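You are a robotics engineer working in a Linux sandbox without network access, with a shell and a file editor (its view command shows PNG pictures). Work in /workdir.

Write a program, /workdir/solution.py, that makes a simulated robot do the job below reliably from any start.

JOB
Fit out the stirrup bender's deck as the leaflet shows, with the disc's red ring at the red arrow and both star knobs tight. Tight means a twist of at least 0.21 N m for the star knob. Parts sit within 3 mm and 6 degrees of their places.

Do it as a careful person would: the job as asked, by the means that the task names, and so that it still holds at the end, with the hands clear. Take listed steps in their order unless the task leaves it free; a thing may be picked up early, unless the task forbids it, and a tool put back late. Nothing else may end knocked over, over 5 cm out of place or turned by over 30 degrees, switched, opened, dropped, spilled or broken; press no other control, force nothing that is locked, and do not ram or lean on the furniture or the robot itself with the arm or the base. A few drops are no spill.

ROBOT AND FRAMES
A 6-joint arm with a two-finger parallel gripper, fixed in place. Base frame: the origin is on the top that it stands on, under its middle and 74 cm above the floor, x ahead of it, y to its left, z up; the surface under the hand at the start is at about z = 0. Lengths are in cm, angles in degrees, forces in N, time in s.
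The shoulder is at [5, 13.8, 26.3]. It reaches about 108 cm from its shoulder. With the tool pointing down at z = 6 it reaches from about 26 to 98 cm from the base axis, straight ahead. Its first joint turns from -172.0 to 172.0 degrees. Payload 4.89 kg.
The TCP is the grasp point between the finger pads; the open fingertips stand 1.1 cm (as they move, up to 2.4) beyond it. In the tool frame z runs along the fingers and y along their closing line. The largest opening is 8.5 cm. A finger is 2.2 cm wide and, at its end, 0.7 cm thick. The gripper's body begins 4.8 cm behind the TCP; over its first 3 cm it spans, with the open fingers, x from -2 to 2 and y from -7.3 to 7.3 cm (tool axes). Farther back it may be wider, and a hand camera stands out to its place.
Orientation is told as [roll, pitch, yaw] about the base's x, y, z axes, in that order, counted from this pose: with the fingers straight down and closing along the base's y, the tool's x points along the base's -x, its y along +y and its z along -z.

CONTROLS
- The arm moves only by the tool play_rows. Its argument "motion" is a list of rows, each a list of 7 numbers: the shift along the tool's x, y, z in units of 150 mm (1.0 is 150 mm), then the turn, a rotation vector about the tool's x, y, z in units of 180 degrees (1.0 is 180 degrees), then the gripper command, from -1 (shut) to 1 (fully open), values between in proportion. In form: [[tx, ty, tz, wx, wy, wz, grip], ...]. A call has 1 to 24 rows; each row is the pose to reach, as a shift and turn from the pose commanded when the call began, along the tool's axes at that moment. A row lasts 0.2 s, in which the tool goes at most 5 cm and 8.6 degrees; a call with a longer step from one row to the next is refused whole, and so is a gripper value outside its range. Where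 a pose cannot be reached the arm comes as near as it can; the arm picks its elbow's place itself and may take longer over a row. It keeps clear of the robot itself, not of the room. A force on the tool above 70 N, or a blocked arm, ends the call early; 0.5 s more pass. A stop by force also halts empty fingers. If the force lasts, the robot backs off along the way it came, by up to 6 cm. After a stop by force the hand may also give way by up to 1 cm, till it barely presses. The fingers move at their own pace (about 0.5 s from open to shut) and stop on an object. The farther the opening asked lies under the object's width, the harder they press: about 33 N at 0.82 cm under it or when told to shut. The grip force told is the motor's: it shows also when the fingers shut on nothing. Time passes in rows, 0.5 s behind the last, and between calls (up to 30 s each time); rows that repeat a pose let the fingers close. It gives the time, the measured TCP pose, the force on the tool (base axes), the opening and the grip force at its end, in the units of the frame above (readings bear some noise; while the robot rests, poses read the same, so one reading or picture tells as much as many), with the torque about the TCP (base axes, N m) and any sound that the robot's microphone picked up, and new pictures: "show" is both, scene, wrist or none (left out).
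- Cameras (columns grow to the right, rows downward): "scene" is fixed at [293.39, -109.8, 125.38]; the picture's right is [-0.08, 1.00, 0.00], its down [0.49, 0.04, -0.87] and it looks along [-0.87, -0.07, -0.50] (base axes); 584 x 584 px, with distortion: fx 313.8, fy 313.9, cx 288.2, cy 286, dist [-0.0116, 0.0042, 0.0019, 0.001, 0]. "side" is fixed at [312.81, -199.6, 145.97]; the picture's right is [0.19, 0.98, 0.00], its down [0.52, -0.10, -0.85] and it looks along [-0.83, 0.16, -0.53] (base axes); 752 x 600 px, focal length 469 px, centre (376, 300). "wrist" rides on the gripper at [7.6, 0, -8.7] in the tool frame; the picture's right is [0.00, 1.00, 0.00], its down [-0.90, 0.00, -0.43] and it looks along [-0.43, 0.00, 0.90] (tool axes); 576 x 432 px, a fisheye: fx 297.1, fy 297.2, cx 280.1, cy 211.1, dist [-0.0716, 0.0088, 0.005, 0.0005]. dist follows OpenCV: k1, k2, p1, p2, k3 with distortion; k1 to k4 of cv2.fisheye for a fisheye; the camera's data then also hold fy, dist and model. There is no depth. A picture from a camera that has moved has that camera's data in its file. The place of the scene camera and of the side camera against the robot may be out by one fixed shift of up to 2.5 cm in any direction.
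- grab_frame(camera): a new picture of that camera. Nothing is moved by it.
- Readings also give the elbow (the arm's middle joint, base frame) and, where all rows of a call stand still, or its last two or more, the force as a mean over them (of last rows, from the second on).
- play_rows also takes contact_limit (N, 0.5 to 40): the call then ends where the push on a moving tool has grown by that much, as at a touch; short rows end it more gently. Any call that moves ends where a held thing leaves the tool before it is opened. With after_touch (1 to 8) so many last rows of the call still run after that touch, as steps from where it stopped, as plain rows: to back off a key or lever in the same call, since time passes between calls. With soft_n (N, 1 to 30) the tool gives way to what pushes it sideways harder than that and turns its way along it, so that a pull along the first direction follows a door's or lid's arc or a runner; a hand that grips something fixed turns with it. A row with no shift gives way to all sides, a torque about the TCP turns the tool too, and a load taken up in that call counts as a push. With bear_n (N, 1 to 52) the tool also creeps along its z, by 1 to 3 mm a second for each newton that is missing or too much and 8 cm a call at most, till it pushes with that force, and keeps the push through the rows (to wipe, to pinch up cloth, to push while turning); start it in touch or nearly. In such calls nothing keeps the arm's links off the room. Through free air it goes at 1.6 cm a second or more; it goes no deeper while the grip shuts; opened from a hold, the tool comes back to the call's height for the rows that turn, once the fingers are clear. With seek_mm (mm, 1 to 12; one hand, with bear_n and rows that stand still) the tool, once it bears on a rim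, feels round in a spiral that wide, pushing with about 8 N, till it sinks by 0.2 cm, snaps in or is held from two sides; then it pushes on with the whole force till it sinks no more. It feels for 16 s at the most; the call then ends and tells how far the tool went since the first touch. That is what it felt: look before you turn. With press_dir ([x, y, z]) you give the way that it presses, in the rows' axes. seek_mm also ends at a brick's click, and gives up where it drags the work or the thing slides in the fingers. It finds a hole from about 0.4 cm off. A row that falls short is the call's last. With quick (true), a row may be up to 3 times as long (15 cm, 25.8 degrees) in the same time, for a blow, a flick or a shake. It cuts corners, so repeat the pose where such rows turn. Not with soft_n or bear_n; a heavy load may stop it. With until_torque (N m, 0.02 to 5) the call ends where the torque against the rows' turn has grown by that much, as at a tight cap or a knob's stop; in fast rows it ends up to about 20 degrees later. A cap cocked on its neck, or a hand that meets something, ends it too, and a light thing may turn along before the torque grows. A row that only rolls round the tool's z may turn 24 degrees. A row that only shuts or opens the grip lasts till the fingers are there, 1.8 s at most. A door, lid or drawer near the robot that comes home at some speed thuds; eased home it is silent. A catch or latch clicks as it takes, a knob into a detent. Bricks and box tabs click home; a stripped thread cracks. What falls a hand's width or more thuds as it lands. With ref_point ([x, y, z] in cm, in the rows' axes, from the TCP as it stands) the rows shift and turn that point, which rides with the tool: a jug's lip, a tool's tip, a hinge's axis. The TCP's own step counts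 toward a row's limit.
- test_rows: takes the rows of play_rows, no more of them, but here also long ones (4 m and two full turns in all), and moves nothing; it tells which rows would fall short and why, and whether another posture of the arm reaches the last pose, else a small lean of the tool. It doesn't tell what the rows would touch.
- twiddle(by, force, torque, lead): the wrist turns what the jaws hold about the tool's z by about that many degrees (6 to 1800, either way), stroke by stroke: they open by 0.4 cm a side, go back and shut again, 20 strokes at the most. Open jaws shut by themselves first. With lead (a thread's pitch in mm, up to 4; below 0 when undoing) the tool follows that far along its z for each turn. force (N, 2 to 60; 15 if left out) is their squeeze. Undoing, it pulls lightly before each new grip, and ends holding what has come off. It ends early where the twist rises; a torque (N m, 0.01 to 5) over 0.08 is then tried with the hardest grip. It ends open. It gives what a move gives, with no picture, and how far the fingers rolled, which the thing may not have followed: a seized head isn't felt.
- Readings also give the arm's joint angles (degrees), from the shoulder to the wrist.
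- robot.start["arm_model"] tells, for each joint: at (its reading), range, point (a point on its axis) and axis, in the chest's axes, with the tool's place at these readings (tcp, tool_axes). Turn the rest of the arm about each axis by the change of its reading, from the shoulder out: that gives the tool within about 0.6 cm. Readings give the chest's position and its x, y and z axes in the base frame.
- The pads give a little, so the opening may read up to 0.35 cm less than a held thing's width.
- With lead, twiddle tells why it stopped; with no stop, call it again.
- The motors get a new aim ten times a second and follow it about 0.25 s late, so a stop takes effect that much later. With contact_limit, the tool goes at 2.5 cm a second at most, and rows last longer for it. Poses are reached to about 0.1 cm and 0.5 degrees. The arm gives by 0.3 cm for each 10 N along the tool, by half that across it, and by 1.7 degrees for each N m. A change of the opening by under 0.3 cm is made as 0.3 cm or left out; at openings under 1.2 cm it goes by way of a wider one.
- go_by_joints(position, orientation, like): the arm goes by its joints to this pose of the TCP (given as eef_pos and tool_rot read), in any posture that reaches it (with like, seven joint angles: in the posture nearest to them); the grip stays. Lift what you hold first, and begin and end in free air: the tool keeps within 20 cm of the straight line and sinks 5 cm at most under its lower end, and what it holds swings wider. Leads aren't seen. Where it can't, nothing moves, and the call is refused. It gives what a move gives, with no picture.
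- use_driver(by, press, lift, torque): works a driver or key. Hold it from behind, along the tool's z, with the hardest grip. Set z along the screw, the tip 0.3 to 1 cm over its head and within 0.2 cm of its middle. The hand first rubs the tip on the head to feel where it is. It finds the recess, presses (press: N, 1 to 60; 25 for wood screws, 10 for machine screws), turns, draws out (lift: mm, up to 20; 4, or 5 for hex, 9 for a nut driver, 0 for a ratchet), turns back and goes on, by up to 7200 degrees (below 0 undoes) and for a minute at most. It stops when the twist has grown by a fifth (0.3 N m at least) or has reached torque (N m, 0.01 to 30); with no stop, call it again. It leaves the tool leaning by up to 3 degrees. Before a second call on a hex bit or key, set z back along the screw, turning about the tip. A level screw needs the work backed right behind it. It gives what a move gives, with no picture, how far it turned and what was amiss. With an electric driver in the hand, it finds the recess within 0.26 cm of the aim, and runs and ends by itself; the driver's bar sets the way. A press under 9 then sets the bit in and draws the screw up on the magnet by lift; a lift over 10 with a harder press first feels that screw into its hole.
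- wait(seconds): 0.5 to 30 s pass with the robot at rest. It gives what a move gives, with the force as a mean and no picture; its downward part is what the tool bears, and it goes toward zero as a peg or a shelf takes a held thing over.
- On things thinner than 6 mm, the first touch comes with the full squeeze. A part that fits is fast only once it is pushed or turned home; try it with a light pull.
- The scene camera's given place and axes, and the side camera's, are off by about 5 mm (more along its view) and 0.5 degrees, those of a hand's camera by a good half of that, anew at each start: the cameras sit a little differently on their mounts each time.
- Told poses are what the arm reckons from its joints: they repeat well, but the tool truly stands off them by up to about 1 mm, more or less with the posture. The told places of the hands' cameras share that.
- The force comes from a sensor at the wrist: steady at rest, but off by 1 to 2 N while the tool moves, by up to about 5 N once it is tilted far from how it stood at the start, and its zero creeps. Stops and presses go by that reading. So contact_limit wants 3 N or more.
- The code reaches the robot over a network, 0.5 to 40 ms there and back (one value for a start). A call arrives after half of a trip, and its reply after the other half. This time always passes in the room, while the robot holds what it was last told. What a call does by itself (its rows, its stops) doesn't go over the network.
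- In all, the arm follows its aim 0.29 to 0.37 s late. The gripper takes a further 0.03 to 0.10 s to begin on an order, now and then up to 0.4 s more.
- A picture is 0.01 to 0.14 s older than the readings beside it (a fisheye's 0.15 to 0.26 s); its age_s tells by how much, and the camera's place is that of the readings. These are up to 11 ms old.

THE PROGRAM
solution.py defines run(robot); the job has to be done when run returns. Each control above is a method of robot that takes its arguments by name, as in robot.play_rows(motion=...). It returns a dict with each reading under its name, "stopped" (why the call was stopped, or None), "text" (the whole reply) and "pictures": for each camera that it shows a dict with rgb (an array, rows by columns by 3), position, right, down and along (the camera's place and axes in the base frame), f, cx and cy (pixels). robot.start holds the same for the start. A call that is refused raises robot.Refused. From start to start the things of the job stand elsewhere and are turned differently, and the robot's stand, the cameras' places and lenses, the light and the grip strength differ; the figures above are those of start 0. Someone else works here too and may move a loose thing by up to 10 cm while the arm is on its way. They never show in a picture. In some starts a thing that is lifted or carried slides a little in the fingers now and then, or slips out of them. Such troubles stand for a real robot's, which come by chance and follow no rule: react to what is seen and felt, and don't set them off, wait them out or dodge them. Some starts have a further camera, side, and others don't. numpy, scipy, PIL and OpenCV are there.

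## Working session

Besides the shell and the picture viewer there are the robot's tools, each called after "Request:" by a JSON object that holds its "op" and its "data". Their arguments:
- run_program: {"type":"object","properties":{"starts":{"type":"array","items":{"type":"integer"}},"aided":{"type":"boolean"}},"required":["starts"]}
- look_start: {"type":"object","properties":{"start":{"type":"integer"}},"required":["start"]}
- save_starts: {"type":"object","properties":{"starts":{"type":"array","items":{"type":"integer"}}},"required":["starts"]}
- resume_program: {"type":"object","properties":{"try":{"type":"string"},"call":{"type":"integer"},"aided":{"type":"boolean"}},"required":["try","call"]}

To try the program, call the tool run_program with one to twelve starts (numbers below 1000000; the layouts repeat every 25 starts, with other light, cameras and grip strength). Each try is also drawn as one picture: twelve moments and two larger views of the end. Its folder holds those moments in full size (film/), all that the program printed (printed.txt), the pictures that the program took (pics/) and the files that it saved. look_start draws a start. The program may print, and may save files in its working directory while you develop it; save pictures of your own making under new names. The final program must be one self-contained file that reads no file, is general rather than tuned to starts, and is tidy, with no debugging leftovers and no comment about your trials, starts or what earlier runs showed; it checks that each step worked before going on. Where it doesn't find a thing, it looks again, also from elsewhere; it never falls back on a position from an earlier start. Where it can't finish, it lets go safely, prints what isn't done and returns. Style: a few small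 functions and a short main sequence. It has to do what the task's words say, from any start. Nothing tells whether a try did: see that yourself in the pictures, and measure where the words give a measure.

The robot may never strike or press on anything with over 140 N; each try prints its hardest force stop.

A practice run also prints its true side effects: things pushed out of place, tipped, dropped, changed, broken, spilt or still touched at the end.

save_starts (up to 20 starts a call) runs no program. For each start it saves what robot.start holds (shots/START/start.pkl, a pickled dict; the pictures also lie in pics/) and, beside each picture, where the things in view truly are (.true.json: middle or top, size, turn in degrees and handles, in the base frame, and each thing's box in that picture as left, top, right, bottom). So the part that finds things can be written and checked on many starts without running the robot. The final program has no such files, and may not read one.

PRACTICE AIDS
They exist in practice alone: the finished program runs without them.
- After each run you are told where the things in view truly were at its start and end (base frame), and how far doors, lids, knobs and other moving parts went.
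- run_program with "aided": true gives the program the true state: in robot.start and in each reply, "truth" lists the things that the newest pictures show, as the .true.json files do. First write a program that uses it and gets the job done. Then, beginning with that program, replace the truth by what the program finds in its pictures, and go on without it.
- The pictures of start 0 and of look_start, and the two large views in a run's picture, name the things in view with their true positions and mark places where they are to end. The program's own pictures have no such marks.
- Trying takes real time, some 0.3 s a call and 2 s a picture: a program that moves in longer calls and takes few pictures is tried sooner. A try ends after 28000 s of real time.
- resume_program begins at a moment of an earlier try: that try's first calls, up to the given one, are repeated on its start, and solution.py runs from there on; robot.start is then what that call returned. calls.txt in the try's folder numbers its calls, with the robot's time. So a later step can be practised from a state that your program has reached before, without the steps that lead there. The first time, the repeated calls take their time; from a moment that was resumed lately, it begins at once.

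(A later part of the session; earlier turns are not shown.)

```bash
cd /workdir; cat dev/d_see.py dev/e_find.py
```

```text
# ---------------------------------------------------------------- measuring in pictures

COLOURS = {"bench": lambda light, red, blue: (abs(light) < 0.5) & (abs(red) < 0.1) & (abs(blue) < 0.06),
           "brass": lambda light, red, blue: (red > 0.15) & (red < 0.7) & (blue < np.clip(1.5 * light, 0, 0.4) - 0.45),
           "wood": lambda light, red, blue: (abs(red - 0.45) < 0.15) & (abs(blue + 0.35) < 0.15),
           "steel": lambda light, red, blue: (light > -1) & (abs(red - 0.22) < 0.15) & (abs(blue + 0.06) < 0.14),
           "paper": lambda light, red, blue: (light > -0.2) & (abs(red - 0.28) < 0.1) & (abs(blue) < 0.1),
           "black": lambda light, red, blue: (light < 1.7 * red - 0.65) & (red < 0.4) & (abs(blue) < 0.12),
           "red": lambda light, red, blue: (red > 0.7) & (blue > -0.5),
           "blue": lambda light, red, blue: (red < 0.3) & (blue > 0.2)}



class View:
    """A wrist picture with the camera's pose and a mask of what the hand and the screens leave visible."""

    def __init__(self, reply, mount, screens=()):
        self.reply, self.lens = reply, reply["pictures"]["wrist"]
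        self.image = cv2.GaussianBlur(np.ascontiguousarray(self.lens["rgb"], np.uint8), (0, 0), 0.6)
        told = shift(*self.lens["position"])
        told[:3, :3] = np.transpose([self.lens[axis] for axis in ("right", "down", "along")])
        self.pose = told @ mount
        self.open = np.zeros(self.image.shape[:2], np.uint8)
        cv2.circle(self.open, (int(self.lens["cx"]), int(self.lens["cy"])), int(0.99 * self.lens["f"]), 1, -1)
        for block in hand_blocks(reply["finger_gap"]):
            hull = cv2.convexHull(np.int32(self.pixels(apply(inv(CAMERA @ mount), block))))
            cv2.fillConvexPoly(self.open, hull, 0)
        self.open = cv2.erode(self.open * (1 - self.shade(screens)), np.ones((5, 5)), borderValue=0)

    def pixels(self, points):
        """Where points given in the camera's frame appear."""
        lens = self.lens
        off_axis = np.hypot(points[..., 0], points[..., 1]) + 1e-9
        angle = np.arctan2(off_axis, points[..., 2])
        bent = angle * np.polyval([*lens["dist"][::-1], 1], np.minimum(angle, 1.4) ** 2)
        return points[..., :2] * (bent / off_axis)[..., None] * (lens["f"], lens["fy"]) + (lens["cx"], lens["cy"])

    def project(self, points):
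        return self.pixels(apply(inv(self.pose), points))

    @cached_property
    def colours(self):
        """A bit for each of the COLOURS, told by the logarithms of lightness, redness and blueness against the bench."""
        red, green, blue = np.moveaxis(np.log(self.image + np.float32(8)), 2, 0)
        bench = (self.open > 0) & (green > 4.3) & (red < green - 0.12) & (abs(blue - green) < 0.12)
        tints = [tint - np.median(tint[bench] if bench.any() else tint) for tint in (green, red - green, blue - green)]
        return np.packbits([test(*tints) for test in COLOURS.values()], axis=0, bitorder="little")[0]

    def mask(self, colour):
        return (self.colours >> list(COLOURS).index(colour)) & 1

    def shade(self, solids):
        """A mask of where the solids appear."""
        shade = np.zeros_like(self.open)
        for solid in solids:
            rings = np.linspace(*np.split(apply(inv(self.pose), solid.edges()), 2), 2 + int(solid.half[2] / 3))
            for points in map(np.vstack, zip(rings, rings[1:])):
                if (points[:, 2] > 0).sum() > 2:
                    cv2.fillConvexPoly(shade, cv2.convexHull(np.int32(self.pixels(points[points[:, 2] > 0]))), 1)
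        return shade


def sample(image, pixels):
    grid = np.float32(pixels).reshape(len(pixels), -1, 2)
    return np.float32(cv2.remap(image, grid, None, cv2.INTER_LINEAR)).reshape(pixels.shape[:-1] + image.shape[2:])


def outline(kind, eye):
    """Points on the edges that face an eye, and the edges' directions, in the thing's frame."""
    def directions(loop):
        return np.roll(loop, -1, 0) - np.roll(loop, 1, 0)

    edges = [(mark, directions(mark)) for mark in kind.marks if eye[2] - mark[0, 2] > 0.3 * norm(eye)]
    for solid in kind.solids:
        rim, up = apply(solid.pose, solid.rim()), solid.pose[:3, 2] * solid.half[2]
        along = directions(rim)
        facing = (np.cross(along, up) * (eye - rim)).sum(1)
        for end in (up, -up):
            seen = (facing > 0) | ((eye - rim - end) @ end > 0)
            edges.append((rim[seen] + end, along[seen]))
        for k in np.flatnonzero(facing * np.roll(facing, 1) < 0):
            foot = rim[k - int(abs(facing[k - 1]) < abs(facing[k]))]
            count = min(20, int(8 * norm(np.cross(up, eye - foot)) / norm(eye - foot)))
            edges.append((np.linspace(foot - 0.9 * up, foot + 0.9 * up, count), np.tile(up, (count, 1))))
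    points, along = (np.vstack(column) for column in zip(*edges))
    return points, along / norm(along, axis=1, keepdims=True)


def in_sight(view, points, solids):
    """Which points are hidden neither by the hand nor by the solids."""
    rays = view.pose[:3, 3] - points
    rays /= norm(rays, axis=1, keepdims=True)
    steps = points[:, None] + rays[:, None] * np.geomspace(0.15, 12, 24)[:, None]
    near = [solid for solid in solids if solid.distance(steps[:, ::4]).min() < 3]
    free = clearance(steps, near).min(1) > -0.04 if near else True
    return free & (sample(view.open, view.project(points)) > 0.99)


class Trace:
    """A thing's visible edges in one view."""

    def __init__(self, view, thing, others):
        points, along = outline(thing.kind, apply(inv(thing.pose), view.pose[:3, 3]))
        cores = [Solid(s.pose, s.half - (s.lobes, s.lobes, 0), s.round) for s in thing.solids]
        seen = in_sight(view, apply(thing.pose, points), cores + list(others))
        self.view, self.points, self.along = view, points[seen], along[seen]
        self.gleams = thing.kind.colour == "steel" and lean(thing.pose) > 45

    def pixels(self, to_camera):
        return self.view.pixels(apply(to_camera, self.points))

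    def across(self, to_camera, reach, rough=False):
        """The edges' normals in the picture, offsets along them, and the contrast at each offset.

        On a thing that gleams the border of its colour counts too, and in a rough search nothing else does.
        """
        pixels = self.pixels(to_camera)
        along = self.view.pixels(apply(to_camera, self.points + 0.01 * self.along)) - pixels
        along /= norm(along, axis=1, keepdims=True) + 1e-12
        normals, offsets = along[:, ::-1] * (1, -1), np.arange(-reach, reach + 0.1, 0.25)
        spots = pixels[:, None] + normals[:, None] * offsets[:, None]
        over, lengthwise = (norm(sample(self.view.image, spots + way[:, None])
                                 - sample(self.view.image, spots - way[:, None]), axis=2) for way in (normals, along))
        contrast = np.maximum(over - 0.7 * lengthwise, 0)
        if self.gleams:
            border = abs(cv2.filter2D(sample(20 * self.view.mask("steel"), spots), -1, np.sign([range(-8, 9)]) / 8))
            contrast = border if rough else border + contrast
        return normals, offsets, contrast


def slopes(trace, to_camera, values, normals):
    """How fast each edge point moves along its normal with each of the values."""
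    here = trace.pixels(to_camera(values, trace.view))
    return np.transpose([((trace.pixels(to_camera(values + step, trace.view)) - here) * normals).sum(1) / 1e-3
                         for step in 1e-3 * np.eye(len(values))])


def snap(traces, to_camera, spread, reaches=(3, 2, 1.5, 1.5)):
    """The values (each about 0 +- spread) that lay the traces on the pictures' edges, and the share that fits."""
    values, share = np.zeros(len(spread)), 0.0
    for reach in reaches:
        rows, misses, weights = [], [], []
        for trace in traces:
            normals, offsets, contrast = trace.across(to_camera(values, trace.view), reach)
            best = contrast.max(1)
            crest = np.maximum(contrast - 0.85 * best[:, None], 1e-9)
            inside = np.maximum(contrast[:, 0], contrast[:, -1]) < best
            rows.append(slopes(trace, to_camera, values, normals))
            misses.append(crest @ offsets / crest.sum(1))
            weights.append(inside * best ** 2 / (best ** 2 + 12 ** 2))
        rows, misses, weights = np.vstack(rows), np.concatenate(misses), np.concatenate(weights)
        step, prior = np.zeros(len(spread)), 1 / np.square(spread)
        for _ in range(5):
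            trust = weights / (1 + ((misses - rows @ step) / (0.35 * reach)) ** 2)
            step = np.linalg.solve(rows.T * trust @ rows + np.diag(prior), rows.T * trust @ misses - prior * values)
        values, share = values + step, np.mean(weights * (np.abs(misses - rows @ step) < 1))
    return values, share


def sweep(traces, to_camera, ranges, count=13):
    """The values on a grid within the ranges at which the traces meet the most contrast."""
    grid = np.array(list(product(*(np.linspace(-r, r, count) if r else [0] for r in ranges))))
    total, zero = np.zeros(len(grid)), np.zeros(len(ranges))
    for trace in traces:
        normals, offsets, contrast = trace.across(to_camera(zero, trace.view), 25, rough=True)
        spots = np.searchsorted(offsets[:-1], slopes(trace, to_camera, zero, normals) @ grid.T)
        total += np.take_along_axis(contrast / (contrast + 20), spots, 1).sum(0)
    return grid[total.argmax()]


def traces_of(thing, views, others=()):
    return [trace for trace in (Trace(view, thing, others) for view in views) if len(trace.points) >= 12]


ON_LEVEL = (1, 1, 0.01, 0.02, 0.02, 5)
ANYHOW = (1, 1, 0.5, 8, 8, 8)
IN_HAND = (0.07, 0.05, 0.3, 0.2, 2.5, 0.2)
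UNMOVED = (0.07, 0.07, 0.05, 0.3, 0.3, 0.2)


def measure(thing, views, others=(), within=0.6, spread=ON_LEVEL, frame=None):
    """The thing as the views show it near its assumed pose, and the share of its edges that they show.

    The spread tells how far it may be shifted along, and turned about, the axes of the frame.
    """
    def stepped(step):
        return frame @ nudge(step) @ inv(frame) @ thing.pose

    def to_camera(step, view):
        return inv(view.pose) @ stepped(step)

    frame = shift(*thing.middle) if frame is None else frame
    upright_round = not thing.kind.repeat and lean(thing.pose) < 5
    swing = 0 if upright_round else min(30, 75 * within / max(thing.kind.solids[0].half))
    share = 0.0
    for coarse in (True, False) if within else (False,):
        traces = traces_of(thing, views, others)
        if not traces:
            return thing, 0.0
        if coarse:
            step = sweep(traces, to_camera, (within, within, 0, 0, 0, swing))
        else:
            step, share = snap(traces, to_camera, spread)
        thing = Thing(thing.kind, stepped(step))
    return thing, share


def best_of(fits):
    return max(fits, key=lambda fit: fit[1])


def plan_grid(frame, half_x, half_y, z, cell):
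    """Points on a level grid round a frame's origin; rows run along its y."""
    x, y = np.meshgrid(np.arange(-half_x, half_x, cell), np.arange(-half_y, half_y, cell))
    return apply(frame, np.dstack([x, y, z + 0 * x]))


def spot_deck(view):
    """The deck as one view shows it: a yellow rectangle of its size with its holes and arrow."""
    grid = plan_grid(shift(*view.pose[:2, 3]), 60, 60, DECK_TOP, 0.25)
    red, green, blue = np.moveaxis(sample(view.image, view.project(grid)), 2, 0)
    yellow = np.uint8((red > 110) & (green > 0.55 * red) & (red > 0.9 * green) & (blue < 0.72 * green))
    found = []
    for contour in cv2.findContours(cv2.morphologyEx(yellow, cv2.MORPH_OPEN, np.ones((15, 15))),
                                    cv2.RETR_LIST, cv2.CHAIN_APPROX_SIMPLE)[0]:
        (column, row), sides, angle = cv2.minAreaRect(contour)
        if 280 < cv2.contourArea(contour) / 16 < 460 and max(sides) / 4 < 25:
            for quarter in range(4):
                guess = shift(*grid[int(row), int(column), :2]) @ turn(z=angle + 90 * quarter)
                found.append(measure(measure(Thing(DECK, guess), [view], within=1.8)[0], [view]))
    arrowed = [(deck, share) for deck, share in found if share > 0.4
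               and np.divide(*sample(view.image, view.project(apply(deck.pose, [(0, -6.1, DECK_TOP)])))[0, 1::-1]) < 0.55]
    return best_of(arrowed)[0] if arrowed else None


def calibrate(deck, views):
    """The deck's exact pose and how the camera sits on its mount, from views all round the deck."""
    def to_camera(values, view):
        return inv(view.pose @ nudge(values[6:])) @ moved(deck.pose, values[:6])

    deck = Thing(DECK, shift(*deck.pose[:2, 3]) @ turn(z=heading(deck.pose)))
    spread = (1, 1, 0.02, 0.03, 0.03, 3, 0.3, 0.3, 0.3, 0.4, 0.4, 0.4)
    values, share = snap(traces_of(deck, views, Thing(FITTINGS, deck.pose).solids), to_camera, spread,
                         (14, 10, 7, 5, 3, 2, 1.5, 1.5))
    return Thing(DECK, moved(deck.pose, values[:6])), nudge(values[6:]), share


# ---------------------------------------------------------------- searching

MESH = 0.25
LEVELS = (0, 0.5, 1.5, DECK_TOP, 4.5)  # of the bench and of the tops of the things on it
LEAST_MERIT = 0.2


class Signs:
    """Where the views show a colour that none of the known solids accounts for."""

    def __init__(self, views, colour, others=()):
        self.views, self.layers = views, []
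        similar = [solid for solid in others if solid.colour == colour or {solid.colour, colour} == {"steel", "black"}]
        for view in views:
            mask, explained = view.mask(colour), cv2.dilate(view.shade(similar), np.ones((5, 5)))
            percent = view.open * np.where(mask, 100 - 100 * explained, 100 - 70 * view.shade(others))
            self.layers.append(np.dstack([mask * percent, percent]))

    def on(self, grid):
        """For each point of a grid, the share of the views that show the colour there; steep views count most."""
        coarse, yes, votes = cv2.resize(grid, None, fx=0.25, fy=0.25, interpolation=cv2.INTER_AREA), 0 * grid[..., 0], 50
        for view, layers in zip(self.views, self.layers):
            way = coarse - view.pose[:3, 3]
            pixels, steepness = (cv2.resize(np.float32(values), grid.shape[1::-1])
                                 for values in (view.project(coarse), (abs(way[..., 2]) / norm(way, axis=2)) ** 3))
            shown, weight = cv2.split(sample(layers, pixels))
            yes, votes = yes + shown * steepness, votes + weight * steepness
        return np.float32(yes / votes)


def nearest(views, point, count=4):
    """The views that show a point from closest by."""
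    seeing = [view for view in views if sample(view.open, view.project(point[None]))[0] > 0.99]
    return sorted(seeing, key=lambda view: norm((view.pose[:3, 3] - point) * (1, 1, 0.6)))[:count]


class Area:
    """A stretch of the bench and the views that show it."""

    def __init__(self, views, frame, half_x, half_y):
        self.views, self.frame, self.grid = views, frame, plan_grid(frame, half_x, half_y, 0, MESH)
        self.bare = np.uint8(Signs(views, "bench").on(self.grid) > 0.5)
        self.bench = np.zeros_like(self.bare)
        cv2.fillConvexPoly(self.bench, cv2.convexHull(cv2.findNonZero(cv2.erode(self.bare, np.ones((13, 13))))), 1)

    def bare_spots(self):
        """Points with bare bench all round them."""
        wide = cv2.erode(cv2.medianBlur(self.bare, 9), np.ones((41, 41)), borderValue=0)
        return list(self.grid[::8, ::8][wide[::8, ::8] > 0])

    def likely_places(self, kind, signs, tilt, level, others, count, fallen=False):
        """Where a thing's cross-section, in any of its turns, best matches the map of its colour."""
        turns = range(0, 180, 6) if tilt or kind.repeat == 180 else [0]
        shapes = [Thing(kind, self.frame @ turn(z=angle) @ turn(y=tilt)).resting(level) for angle in turns]
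        height = min(shapes[0].middle[2], level + 2.4)
        grid = self.grid + (0, 0, height)
        free = np.minimum(clearance(grid, others), clearance(self.grid + (0, 0, level + 0.35), others)) > 0.15
        tops = [solid for solid in others if abs(solid.edges()[:, 2].max() - level) < 0.6]
        borne = clearance(self.grid + (0, 0, level), tops) < 1.5 if fallen and level else True
        rises = (-1.1, 0, 1.1, 2.1) if kind is PIN and not tilt else (0,)
        section = np.mean([signs.on(grid + (0, 0, rise)) for rise in rises], 0) * free
        reach = np.ceil(norm((shapes[0].points - shapes[0].middle)[:, :2], axis=1).max() + 1)
        best, which = np.zeros_like(section), np.zeros(section.shape, int)
        for k, shape in enumerate(shapes):
            patch = plan_grid(shift(*shape.middle[:2]) @ turn(z=heading(self.frame)), reach, reach, height, MESH)
            gap = clearance(patch, shape.solids)
            inside, outside = gap < 0, (gap > 0.3) & (gap < 0.9)
            match = cv2.filter2D(section, -1, np.float32(inside / inside.sum() - outside / outside.sum()))
            which[match > best], best = k, np.maximum(best, match * self.bench * free * borne)
        for _ in range(count):
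            peak = np.unravel_index(best.argmax(), best.shape)
            if best[peak] > 0.15:
                shape = shapes[which[peak]]
                guess = Thing(kind, shift(*(grid[peak] - shape.middle)[:2]) @ shape.pose)
                yield guess, best[peak]
                best[clearance(grid, guess.solids) < 0.6] = 0

    def find(self, kind, others, fallen=False):
        """The thing of a kind that the views show best, or None. A fallen one may lie anyhow and on anything."""
        tilts, levels = (kind.tilts, {kind.level, *LEVELS}) if fallen else (kind.tilts[:1], [kind.level])
        signs, found = Signs(self.views, kind.colour, others), []
        for tilt, level in product(tilts, levels):
            count = 7 if kind is PIN and not level else 3
            for guess, match in self.likely_places(kind, signs, tilt, level, others, count, fallen):
                views = nearest(self.views, guess.middle)
                for way in ways_round(guess, views):
                    rough, _ = best_of(measure(way, views, others, within) for within in (0.3, 1.0))
                    found.append((*measure(rough, views, others, 0.3), match))
        found.sort(key=merit, reverse=True)
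        for thing, share, match in found[:3] if fallen else []:
            leaning, better = measure_leaning(thing, nearest(self.views, thing.middle, 5), others)
            if better > share + 0.1:
                found.append((leaning, better - 0.1, match))
        found = [(thing, share, match) for thing, share, match in found
                 if share > 0.33 and clearance(thing.middle, others) > 0 and thing.points[:, 2].min() > -0.3]
        return max(found, key=merit)[0] if found and max(map(merit, found)) > LEAST_MERIT else None


def merit(finding):
    _, share, match = finding
    return share * np.sqrt(match)


def ways_round(thing, views):
    """The poses of a thing that are easily taken for each other."""
    if thing.kind is BAR:
        return [Thing(BAR, thing.pose @ shift(y=along)) for along in (0, -2.2, 2.2)]
    if thing.kind is DISC:
        face = plan_grid(np.eye(4), 4.5, 4.5, 1.15, MESH)
        red = Signs(views, "red").on(apply(thing.pose, face)) * (norm(face, axis=2) < 4.5)
        x, y, _ = np.tensordot(red, face)
        return [Thing(DISC, thing.pose @ turn(z=np.degrees(np.arctan2(y, x)) + 90))]
    lopsided = thing.kind in (KNOB, PEG, PIN) and lean(thing.pose) > 5
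    return [thing.turned(turn(z=angle)) for angle in (0, 180)[:1 + lopsided]]


def measure_leaning(thing, views, others):
    """The best fit of a thing that may lean on something."""
    size = norm(thing.points - thing.middle, axis=1).max()
    starts = [thing] + [thing.turned(turn(z=way) @ turn(x=min(tilt, 3 * tilt / size)) @ turn(z=-way))
                        for way, tilt in zip(range(0, 360, 30), (17, 34) * 6)]
    fits = [measure(start, views, others, 0.6, ANYHOW) for start in starts]
    return measure(best_of(fits)[0], views, others, 0, ANYHOW)
```

```bash
cd /workdir; cat dev/f_arm.py dev/h_cell.py dev/k_grasp.py
```

```text
# ---------------------------------------------------------------- moving

class Trouble(Exception):
    """A step did not go as planned."""


def joints_of(reply):
    return np.delete(reply["joint angles"], 2)


class Arm:
    """Moves the tool through poses and keeps the latest readings."""

    def __init__(self, robot):
        self.robot, self.reply, self.opening = robot, robot.start, WIDE
        self.aim = self.pose  # the pose last commanded, from which rows count

    @property
    def pose(self):
        roll, pitch, yaw = self.reply["tool_rot"]
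        return shift(*self.reply["eef_pos"]) @ turn(z=yaw) @ turn(y=pitch) @ turn(x=roll) @ DOWN

    @property
    def joints(self):
        return joints_of(self.reply)

    @property
    def gap(self):
        return self.reply["finger_gap"]

    def rows(self, path):
        changes = inv(self.aim) @ np.array(path)
        return [np.r_[c[:3, 3] / 15, rotvec(c) / 180, 2 * self.opening / WIDE - 1].tolist() for c in changes]

    def can_follow(self, path):
        """Asks the robot whether it reaches all poses of a path."""
        path = [path[k] for k in np.unique(np.linspace(0, len(path) - 1, 24).astype(int))]
        rows = np.array(self.rows(path))
        for before, row in zip(rows, rows[1:]):
            if norm(row[3:6] - before[3:6]) > 1:
                row[3:6] *= 1 - 2 / norm(row[3:6])
        return "fall short" not in self.robot.test_rows(motion=rows.tolist())["text"]

    def play(self, path, **options):
        """Goes along the poses; tells whether it got to their end."""
        for first in range(0, len(path), 20):
            stretch = path[first:first + 20]
            travelled = norm(stretch[-1][:3, 3] - self.aim[:3, 3])
            self.reply = self.robot.play_rows(motion=self.rows(stretch), **options)
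            if self.reply["stopped"] or "out of reach" in self.reply["text"] or "bear_n" in options:
                self.aim = self.pose
                return False
            error = inv(stretch[-1]) @ self.pose
            self.aim = stretch[-1] @ nudge(0.25 * (travelled > 4) * np.r_[error[:3, 3], rotvec(error)])
        return True

    def follow(self, path, **options):
        if not self.play(path, **options):
            raise Trouble(self.reply["stopped"] or "a pose was out of reach")

    def go(self, goal, step=2.0, **options):
        self.follow(line(self.aim, goal, step), **options)

    def open_to(self, opening):
        if self.opening != opening:
            self.opening = opening
            self.play([self.aim] * 2)

    def twiddle(self, **options):
        self.reply = self.robot.twiddle(**options)
        self.aim, self.opening = self.pose, self.gap

    def snapshot(self):
        self.play([self.aim], show="wrist")
        return self.reply


def joint_path(start, end):
    """Joint angles from start to end, eased in and out, in steps that one row can take."""
    count = 2
    while True:
        ease = (1 - np.cos(np.linspace(0, np.pi, count + 1))) / 4 + np.linspace(0, 0.5, count + 1)
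        path = start + np.outer(ease, end - start)
        tools = np.array([links_at(joints)[2] for joints in path])
        excess = max(max(norm(step[:3, 3]) / 4, norm(rotvec(step)) / 8) for step in inv(tools[:-1]) @ tools[1:])
        if excess <= 1:
            return path[1:]
        count = int(count * excess) + 1


def joint_paths(start, end, detours):
    """The direct path between two postures, then ever wider detours by way of the raised posture."""
    yield joint_path(start, end)
    chance = np.random.default_rng(0)
    for width in range(detours):
        share, rise = chance.uniform(0, 0.5), min(1, chance.uniform(0.05, 0.15 + width / 10))
        vias = start + np.outer((share, 1 - share), end - start)
        vias += (RAISED - vias) * (0, rise, rise, rise, rise, 0) + chance.normal(0, width / 6, 6)
        yield np.vstack([joint_path(*leg) for leg in zip((start, *vias), (*vias, end))])


# ---------------------------------------------------------------- the work cell

HEADROOM = 5.6  # over every loose part


class Cell:
    """The arm together with what is known of the bench."""

    def __init__(self, robot):
        self.arm, self.mount = Arm(robot), np.eye(4)
        self.deck = None
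        self.last_known = None  # the part that was handled last, as it was then
        self.held, self.width = None, 0.0  # the held part, in the tool frame, and its width between the fingers
        self.fixed, self.loose, self.screens, self.spots = [], [], STAND[:3], []

    def solids(self, but=None):
        return STAND + [solid for thing in self.fixed + self.loose if thing is not but for solid in thing.solids]

    def missing(self):
        kinds = [thing.kind for thing in self.fixed + self.loose]
        return [kind for kind, count in STOCK.items() for _ in range(count - kinds.count(kind))]

    def holding(self):
        return self.held is not None and abs(self.arm.gap - self.width) < 0.45

    def load(self):
        """Points on the hand and on what it holds, in the tool frame."""
        return np.vstack(hand_blocks(self.arm.gap) + ([self.held.points] if self.held else []))

    def route(self, goal, detours=60):
        """A path through free air to a tool pose, or None."""
        points, solids = self.load(), self.solids() + [box(400, 400, -50, HEADROOM - 1)]
        first, last = max(room_with(self.arm.joints, points, solids), -2), room_at(goal, points, solids)
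        for postures in joint_paths(self.arm.joints, joints_for(goal), detours) if last > 0 else []:
            gain = 0.1 * np.arange(len(postures)) - 0.3
            needs = np.minimum(np.minimum(first + gain, last + gain[::-1]), 1.5)
            if all(room_with(joints, points, solids) >= need for joints, need in zip(postures, needs)):
                path = [links_at(joints)[2] for joints in postures]
                if self.arm.can_follow(path):
                    return path
        return None

    def travel(self, goal):
        path = self.route(goal)
        if path is None:
            raise Trouble("there is no free way")
        self.arm.follow(path)

    def view_of(self, reply):
        return View(reply, self.mount, self.screens + arm_solids(joints_of(reply)))

    def look(self):
        return self.view_of(self.arm.snapshot())

    def look_down_on(self, point, distance):
        """A view of a point from as nearly straight above as the arm can get; None if it cannot get near."""
        points, solids, start = self.load(), self.solids(), self.arm.joints
        for slant, way in [(0, 0), *product((15, 30, 45, 55), range(0, 360, 45))]:
            over = shift(*point) @ turn(z=bearing(point) + way) @ turn(y=slant) @ shift(z=distance * (1 + slant / 200))
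            if clearance(np.linspace(point, over[:3, 3], 30)[4:], self.screens).min() < 1:
                continue
            tools = [over @ turn(z=yaw) @ DOWN @ shift(*-CAMERA[:3, 3]) for yaw in range(0, 360, 20)]
            tools = [tool for tool in tools if room_at(tool, points, solids) > 1.5]
            for tool in sorted(tools, key=lambda tool: abs(joints_for(tool)[5] - start[5] / 2))[:3]:
                path = self.route(tool, 15)
                if path:
                    self.arm.follow(path)
                    return self.look()
        return None

    def look_over(self, points, distance):
        self.arm.open_to(WIDE)
        return [view for view in (self.look_down_on(point, distance) for point in points) if view]

    def look_round(self, point):
        return self.look_over(apply(shift(*point[:2]), [(0, 0, 0), (9, 0, 0), (0, 9, 0), (-9, 0, 0), (0, -9, 0)]), 26)

    def round_deck(self, places):
        return [apply(self.deck.pose, (x, y, 0)) for x, y in places]


def find_deck(cell):
    """Rises over everything on the bench and looks round until the deck is seen."""
    arm = cell.arm
    deck = spot_deck(cell.look())
    arm.go(shift(z=max(0.0, 34 - arm.pose[2, 3])) @ arm.pose)
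    for height, way in product((34, 50), (10, -35, -70, 45, -105, 80)):
        if deck:
            break
        path = cell.route(shift(SHOULDER[0]) @ turn(z=way) @ shift(43, 0, height) @ DOWN, 0)
        if path:
            arm.follow(path)
            deck = spot_deck(cell.look())
    if not deck:
        raise Trouble("the deck is not in sight")
    return deck


def measure_deck(cell, deck):
    """Looks at the deck from all sides, which fixes its pose and the camera's mount."""
    cell.fixed = [Thing(kind, deck.pose) for kind in (DECK, FITTINGS, BOUNDS)]
    stations = [(0, 0, 34, 0), (0, 5, 30, 90), (0, 0, 13, 170), (-7, 0, 14, 90), (7, 0, 14, 90),
                (7, 0, 11, 0), (0, 0, 13, -80), (0, 0, 13, -140)]
    views = []
    for x, y, z, yaw in stations:
        path = cell.route(deck.pose @ shift(x, y, z) @ turn(z=yaw) @ DOWN, 0)
        if path:
            cell.arm.follow(path)
            views.append(cell.look())
    if len(views) < 4:
        raise Trouble("the deck is out of reach")
    cell.deck, cell.mount, share = calibrate(deck, views)
    if share < 0.6:
        raise Trouble("the deck could not be measured")
    cell.fixed = [Thing(thing.kind, cell.deck.pose) for thing in cell.fixed]
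    return views


def spot_leaflet(area, others):
    """The leaflet, told by its white lower margin, by where the paper ends and by its outline; or None."""
    signs, fits, across = Signs(area.views, "paper", others), [], abs(np.arange(-24, 24, MESH))
    ends = np.sign(21 - across) * (across > 18) / (6 / MESH)
    for (margin, _), way in product(area.likely_places(LEAFLET_MARGIN, signs, 0, 0, others, 2), (0, 180)):
        foot = margin.pose @ turn(z=way) @ shift(y=-0.8)
        paper = signs.on(plan_grid(foot @ turn(x=90 - LEAFLET_SLANT) @ shift(y=6), 48, 6, 0, MESH)).mean(0)
        match = np.correlate(paper, ends, "valid")
        guess = Thing(LEAFLET, foot @ shift(match.argmax() * MESH - 24))
        fits.append((*measure(measure(guess, area.views, within=1.2)[0], area.views), max(0.0, match.max())))
    return max(fits, key=merit)[0] if fits and max(map(merit, fits)) > LEAST_MERIT else None


def find_leaflet(cell, views):
    """Finds the leaflet, the one tall thing to keep clear of, from above its height."""
    for places in ([(-14, 16), (14, 16)], [(30, 20), (0, 22), (-30, 20), (0, -15)]):
        views = [cell.view_of(view.reply) for view in views] + cell.look_over(cell.round_deck(places), 41)
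        leaflet = spot_leaflet(Area(views, cell.deck.pose, 50, 42), cell.solids())
        if leaflet:
            cell.fixed += [leaflet, Thing(LEAFLET_PROP, leaflet.pose)]
            cell.screens += leaflet.solids
            return [cell.view_of(view.reply) for view in views]
    raise Trouble("the leaflet is not in sight")


ROUNDS = ([(20, 14), (38, 12), (38, -12), (20, -15), (0, -17), (-20, -12), (-40, -6), (-42, 16), (-22, 14), (0, 15)],
          [(14, 0), (30, 24), (46, 0), (30, -20), (10, -22), (-12, -22), (-30, 2), (-52, 4), (-34, 26), (-14, 6)])
UNDER_STAND = np.array([(-8, 9, 0), (0, 11, 0), (8, 8, 0), (11, 0, 0), (10, -6, 0), (9, -13, 0), (0, -16, 0)], float)


def take_stock(cell, area, fallen):
    for kind in cell.missing():
        thing = area.find(kind, cell.solids(), fallen and bool(kind.width))
        if thing:
            cell.loose.append(thing)


def survey(cell, views=(), fallen=False):
    """Looks over the whole bench for the things that are not accounted for, and notes its bare spots."""
    for points in [*map(cell.round_deck, ROUNDS), UNDER_STAND]:
        views = [*views, *cell.look_over(points, 32)]
        area = Area(views, cell.deck.pose @ shift(y=5), 62, 40)
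        take_stock(cell, area, fallen)
        cell.spots = area.bare_spots()
        if not cell.missing():
            return


def search_near(cell, part):
    """Looks round the place where a part was for what has moved or dropped there, then over the whole bench."""
    views = cell.look_round(part.middle)
    for thing in [thing for thing in cell.loose if norm((thing.middle - part.middle)[:2]) < 14]:
        seen, share = measure(thing, nearest(views, thing.middle), cell.solids(but=thing))
        thing.pose = seen.pose
        if share < 0.33:
            cell.loose.remove(thing)
    if views:
        take_stock(cell, Area(views, shift(*part.middle[:2]), 24, 24), fallen=True)
    if part.kind in cell.missing() and clearance(part.points, cell.solids()).min() < 0.5:
        leaning, share = measure_leaning(part, views, cell.solids())
        if share > 0.45:
            cell.loose.append(leaning)
    if part.kind in cell.missing():
        survey(cell, views, fallen=True)
# ---------------------------------------------------------------- choosing a grasp

SLACK = 1.1  # the fingers open this much wider than a part
LIFT = 8.0


@dataclass
class Grasp:
    pick: np.ndarray  # the tool's pose
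    held: Thing  # the part in the tool frame, once the fingers are shut
    width: float
    cost: float


def alike(thing):
    """All poses in which a part fills the same space."""
    kind, flips = thing.kind, [np.eye(4)]
    if kind in (WASHER, BAR, FEED_ROLLER, SLEEVE, PIN_ROLLER):
        flips.append(kind.solids[0].pose @ turn(x=180) @ inv(kind.solids[0].pose))
    every = kind.repeat if kind.repeat > 90 else 15
    return [thing.pose @ flip @ turn(z=angle) for flip in flips for angle in range(0, 360, every)]


def holds_of(kind):
    """The ways to hold a part, by its sides or by its ends.

    Each is the fingertips' pose in its frame, the width between them, how far they must reach past its axis, and a cost.
    """
    tilts = [turn(y=tilt) @ DOWN for tilt in (*range(-170, 181, 10), -135, -45, 45, 135)]
    spins, offsets = ((90, 270), (0, -1.5, 1.5)) if kind is BAR else (range(0, 360, 15), (0,))
    for spin, tilt, along in product(spins, tilts, offsets):
        yield shift(0, along, kind.grip) @ turn(z=spin) @ tilt, kind.width, 0.22, 20 * abs(along)
    if len(kind.tilts) > 1:
        length, radius = Thing(kind, np.eye(4)).points[:, 2].max(), min(solid.half[0] for solid in kind.solids)
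        for end, tilt, aside in product((90, -90), tilts, (0, -0.7, 0.7)):
            yield shift(z=length / 2) @ turn(x=end) @ tilt @ shift(aside), length, 0.5 - radius, 40 + 10 * abs(aside)


def grasps_of(thing, most_lean):
    """The grasps that get a fair bite of a part and keep the fingers over the bench or the level it lies on."""
    kind, foot = thing.kind, thing.points[:, 2].min()
    levels = (foot, 0) if foot > 0.5 else (foot,)
    core = apply(thing.pose, np.outer(kind.grip + kind.depth * np.linspace(-0.8, 0.8, 9), (0, 0, 1)))
    for (hold, width, bite, cost), depth, level in product(holds_of(kind), (1, 0.6, 0.3, -0.2, -0.6), levels):
        tips = thing.pose @ hold @ shift(z=depth * kind.depth)
        if tips[2, 2] < -np.cos(np.radians(most_lean)):
            rise = max(0.0, level + 0.06 - tips[2, 3] + abs(tips[2, :2]) @ (1.1, width / 2 + 1.25))
            x, _, z = apply(inv(shift(z=rise) @ tips), core).T
            if min(np.minimum(1.1 - abs(x), -z).max(), depth + 0.5) > bite:
                pick = shift(z=rise) @ tips @ shift(z=-tip_reach(width))
                cost += 50 * (1 - depth) + 10 * rise + 150 * (lean(pick) > 55)
                yield Grasp(pick, Thing(kind, inv(pick) @ thing.pose), width, cost)


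def way_out(tool, rise=LIFT):
    """From a grasp: a short way straight up, unless the fingers reach in under something, then back along them."""
    lifted = shift(z=1.5) @ tool if lean(tool) < 62 else tool @ shift(z=-1.5)
    return [lifted, lifted @ shift(z=-(rise - 1.5) / max(0.4, -tool[2, 2]))]


def strain(path, width, solids):
    """How much a way is disliked: for leaning, for tight room and for a twisted wrist."""
    hand, room = np.vstack(hand_blocks(width + SLACK) + hand_blocks(width)[:2]), 1.0
    for tool in path:
        room = min(room, room_at(tool, hand, solids))
        if room < 0.02 or apply(tool, hand)[:, 2].min() < 0:
            return np.inf
    return lean(path[0]) + 25 * (1 - room) ** 4 + abs(joints_for(path[0])[5]) / 30


def plan_move(thing, goals, solids, most_lean):
    """The best grasp that takes a thing to one of the goal poses, and that goal; None if there is none."""
    best, lowest, known, goals = None, np.inf, {}, np.array(goals)
    for grasp in sorted(grasps_of(thing, min(72, most_lean + 30)), key=lambda grasp: grasp.cost + lean(grasp.pick)):
        places = goals @ inv(grasp.held.pose)
        places = places[places[:, 2, 2] < -np.cos(np.radians(most_lean))]
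        if not len(places) or grasp.cost + lean(grasp.pick) + min(map(lean, places)) >= lowest:
            continue
        lifted, out = way_out(grasp.pick)
        cost = grasp.cost + strain([grasp.pick, lifted, *line(lifted, out, 3)], grasp.width, solids)
        for place in places:
            if cost + lean(place) < lowest:
                key = (place.round(2) + 0).tobytes()
                if key not in known:
                    known[key] = strain([shift(z=rise) @ place for rise in (0.2, 2, LIFT)], grasp.width, solids)
                if cost + known[key] < lowest:
                    best, lowest = (grasp, place @ grasp.held.pose), cost + known[key]
    return best


def handy_spots(spots, near, solids, count=3):
    """A few bare spots, well apart, that are roomy and easy to reach."""
    spots = np.reshape(spots, (-1, 3))
    dislike = (abs(norm((spots - SHOULDER)[:, :2], axis=1) - 52) + np.maximum(abs(bearing(spots)), 60)
               + 0.3 * norm(spots - near, axis=1) - 3 * np.minimum(clearance(spots, solids), 12)
               - 3 * np.minimum(clearance(spots + (0, 0, 25), solids), 22))
    for _ in range(count):
        if np.isfinite(dislike).any():
            spot = spots[dislike.argmin()]
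            dislike[norm(spots - spot, axis=1) < 10] = np.inf
            yield spot


def laid_out(kind, spot, tilt):
    """A part on a spot in various turns."""
    ways = range(0, 360, 45 if tilt or kind.repeat > 90 else 360)
    return [Thing(kind, shift(*spot) @ turn(z=bearing(spot) + way) @ turn(y=tilt)).resting() for way in ways]


def plan_aside(thing, spots, solids):
    """A move to a handy spot that leaves a part the right way up or, failing that, one move from it; or None."""
    def move_to(start, ends):
        return plan_move(start, [pose for end in ends for pose in alike(end)], solids, 52) if ends else None

    kind, spots = thing.kind, list(handy_spots(spots, thing.middle, solids))
    sideways = [tilt for tilt in kind.tilts[1:] if 80 < tilt < 100]
    for tilt, spot in product([kind.tilts[0], *sideways], spots):
        upright = laid_out(kind, spot, kind.tilts[0])
        ends = [end for end in laid_out(kind, spot, tilt)[2::4] if move_to(end, upright)] if tilt in sideways else upright
        move = move_to(thing, ends)
        if move:
            return move
    return None


def rake_tips(thing, frame, on_top):
    """Fingertip poses behind a thing, or on its top, for drawing it along a frame's x axis."""
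    x, _, z = apply(inv(frame), thing.points).T
    top = shift(max(0.0, x.max() - 1.15), 0, thing.solids[0].edges()[:, 2].max() - min(0.5, 0.9 * np.ptp(z)))
    for slant in range(20, 61, 5):
        behind = shift((x - (z - z.min()) * np.tan(np.radians(slant))).min() - 0.4, 0, z.min() + 0.15)
        yield frame @ (top if on_top else behind) @ turn(y=slant) @ shift(-1.1)
    if on_top:
        yield frame @ top @ shift(0.6)


def plan_rake(thing, gap, solids):
    """The tool's pose and the shift with which the fingertips draw a thing into the open; or None."""
    ways = bearing(thing.middle) + np.array([0, -45, 45, -90, 90, -135, 135, 180])
    if thing.kind is BAR:
        ways = sorted(heading(thing.pose @ turn(z=90)) + np.array([-90, 90]), key=lambda way: abs(np.sin(np.radians(way - ways[0]) / 2)))
    for length, on_top, way in product((12, 8, 4), (False, True), ways):
        frame = shift(*thing.middle[:2]) @ turn(z=way)
        pull = shift(*(length * frame[:3, 0]))
        if all(clearance(apply(step, thing.points + (0, 0, 0.3)), solids).min() > 0.2 for step in line(np.eye(4), pull, 1)):
            for tips, flip in product(rake_tips(thing, frame, on_top), (0, 180)):
                start = tips @ turn(z=flip) @ DOWN @ shift(z=-tip_reach(gap))
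                path = [start, way_out(start)[0], *line(*way_out(start), 1), *line(start, pull @ start, 1), *way_out(pull @ start)]
                if np.isfinite(strain(path, gap - SLACK, solids)):
                    return start, pull
    return None
```

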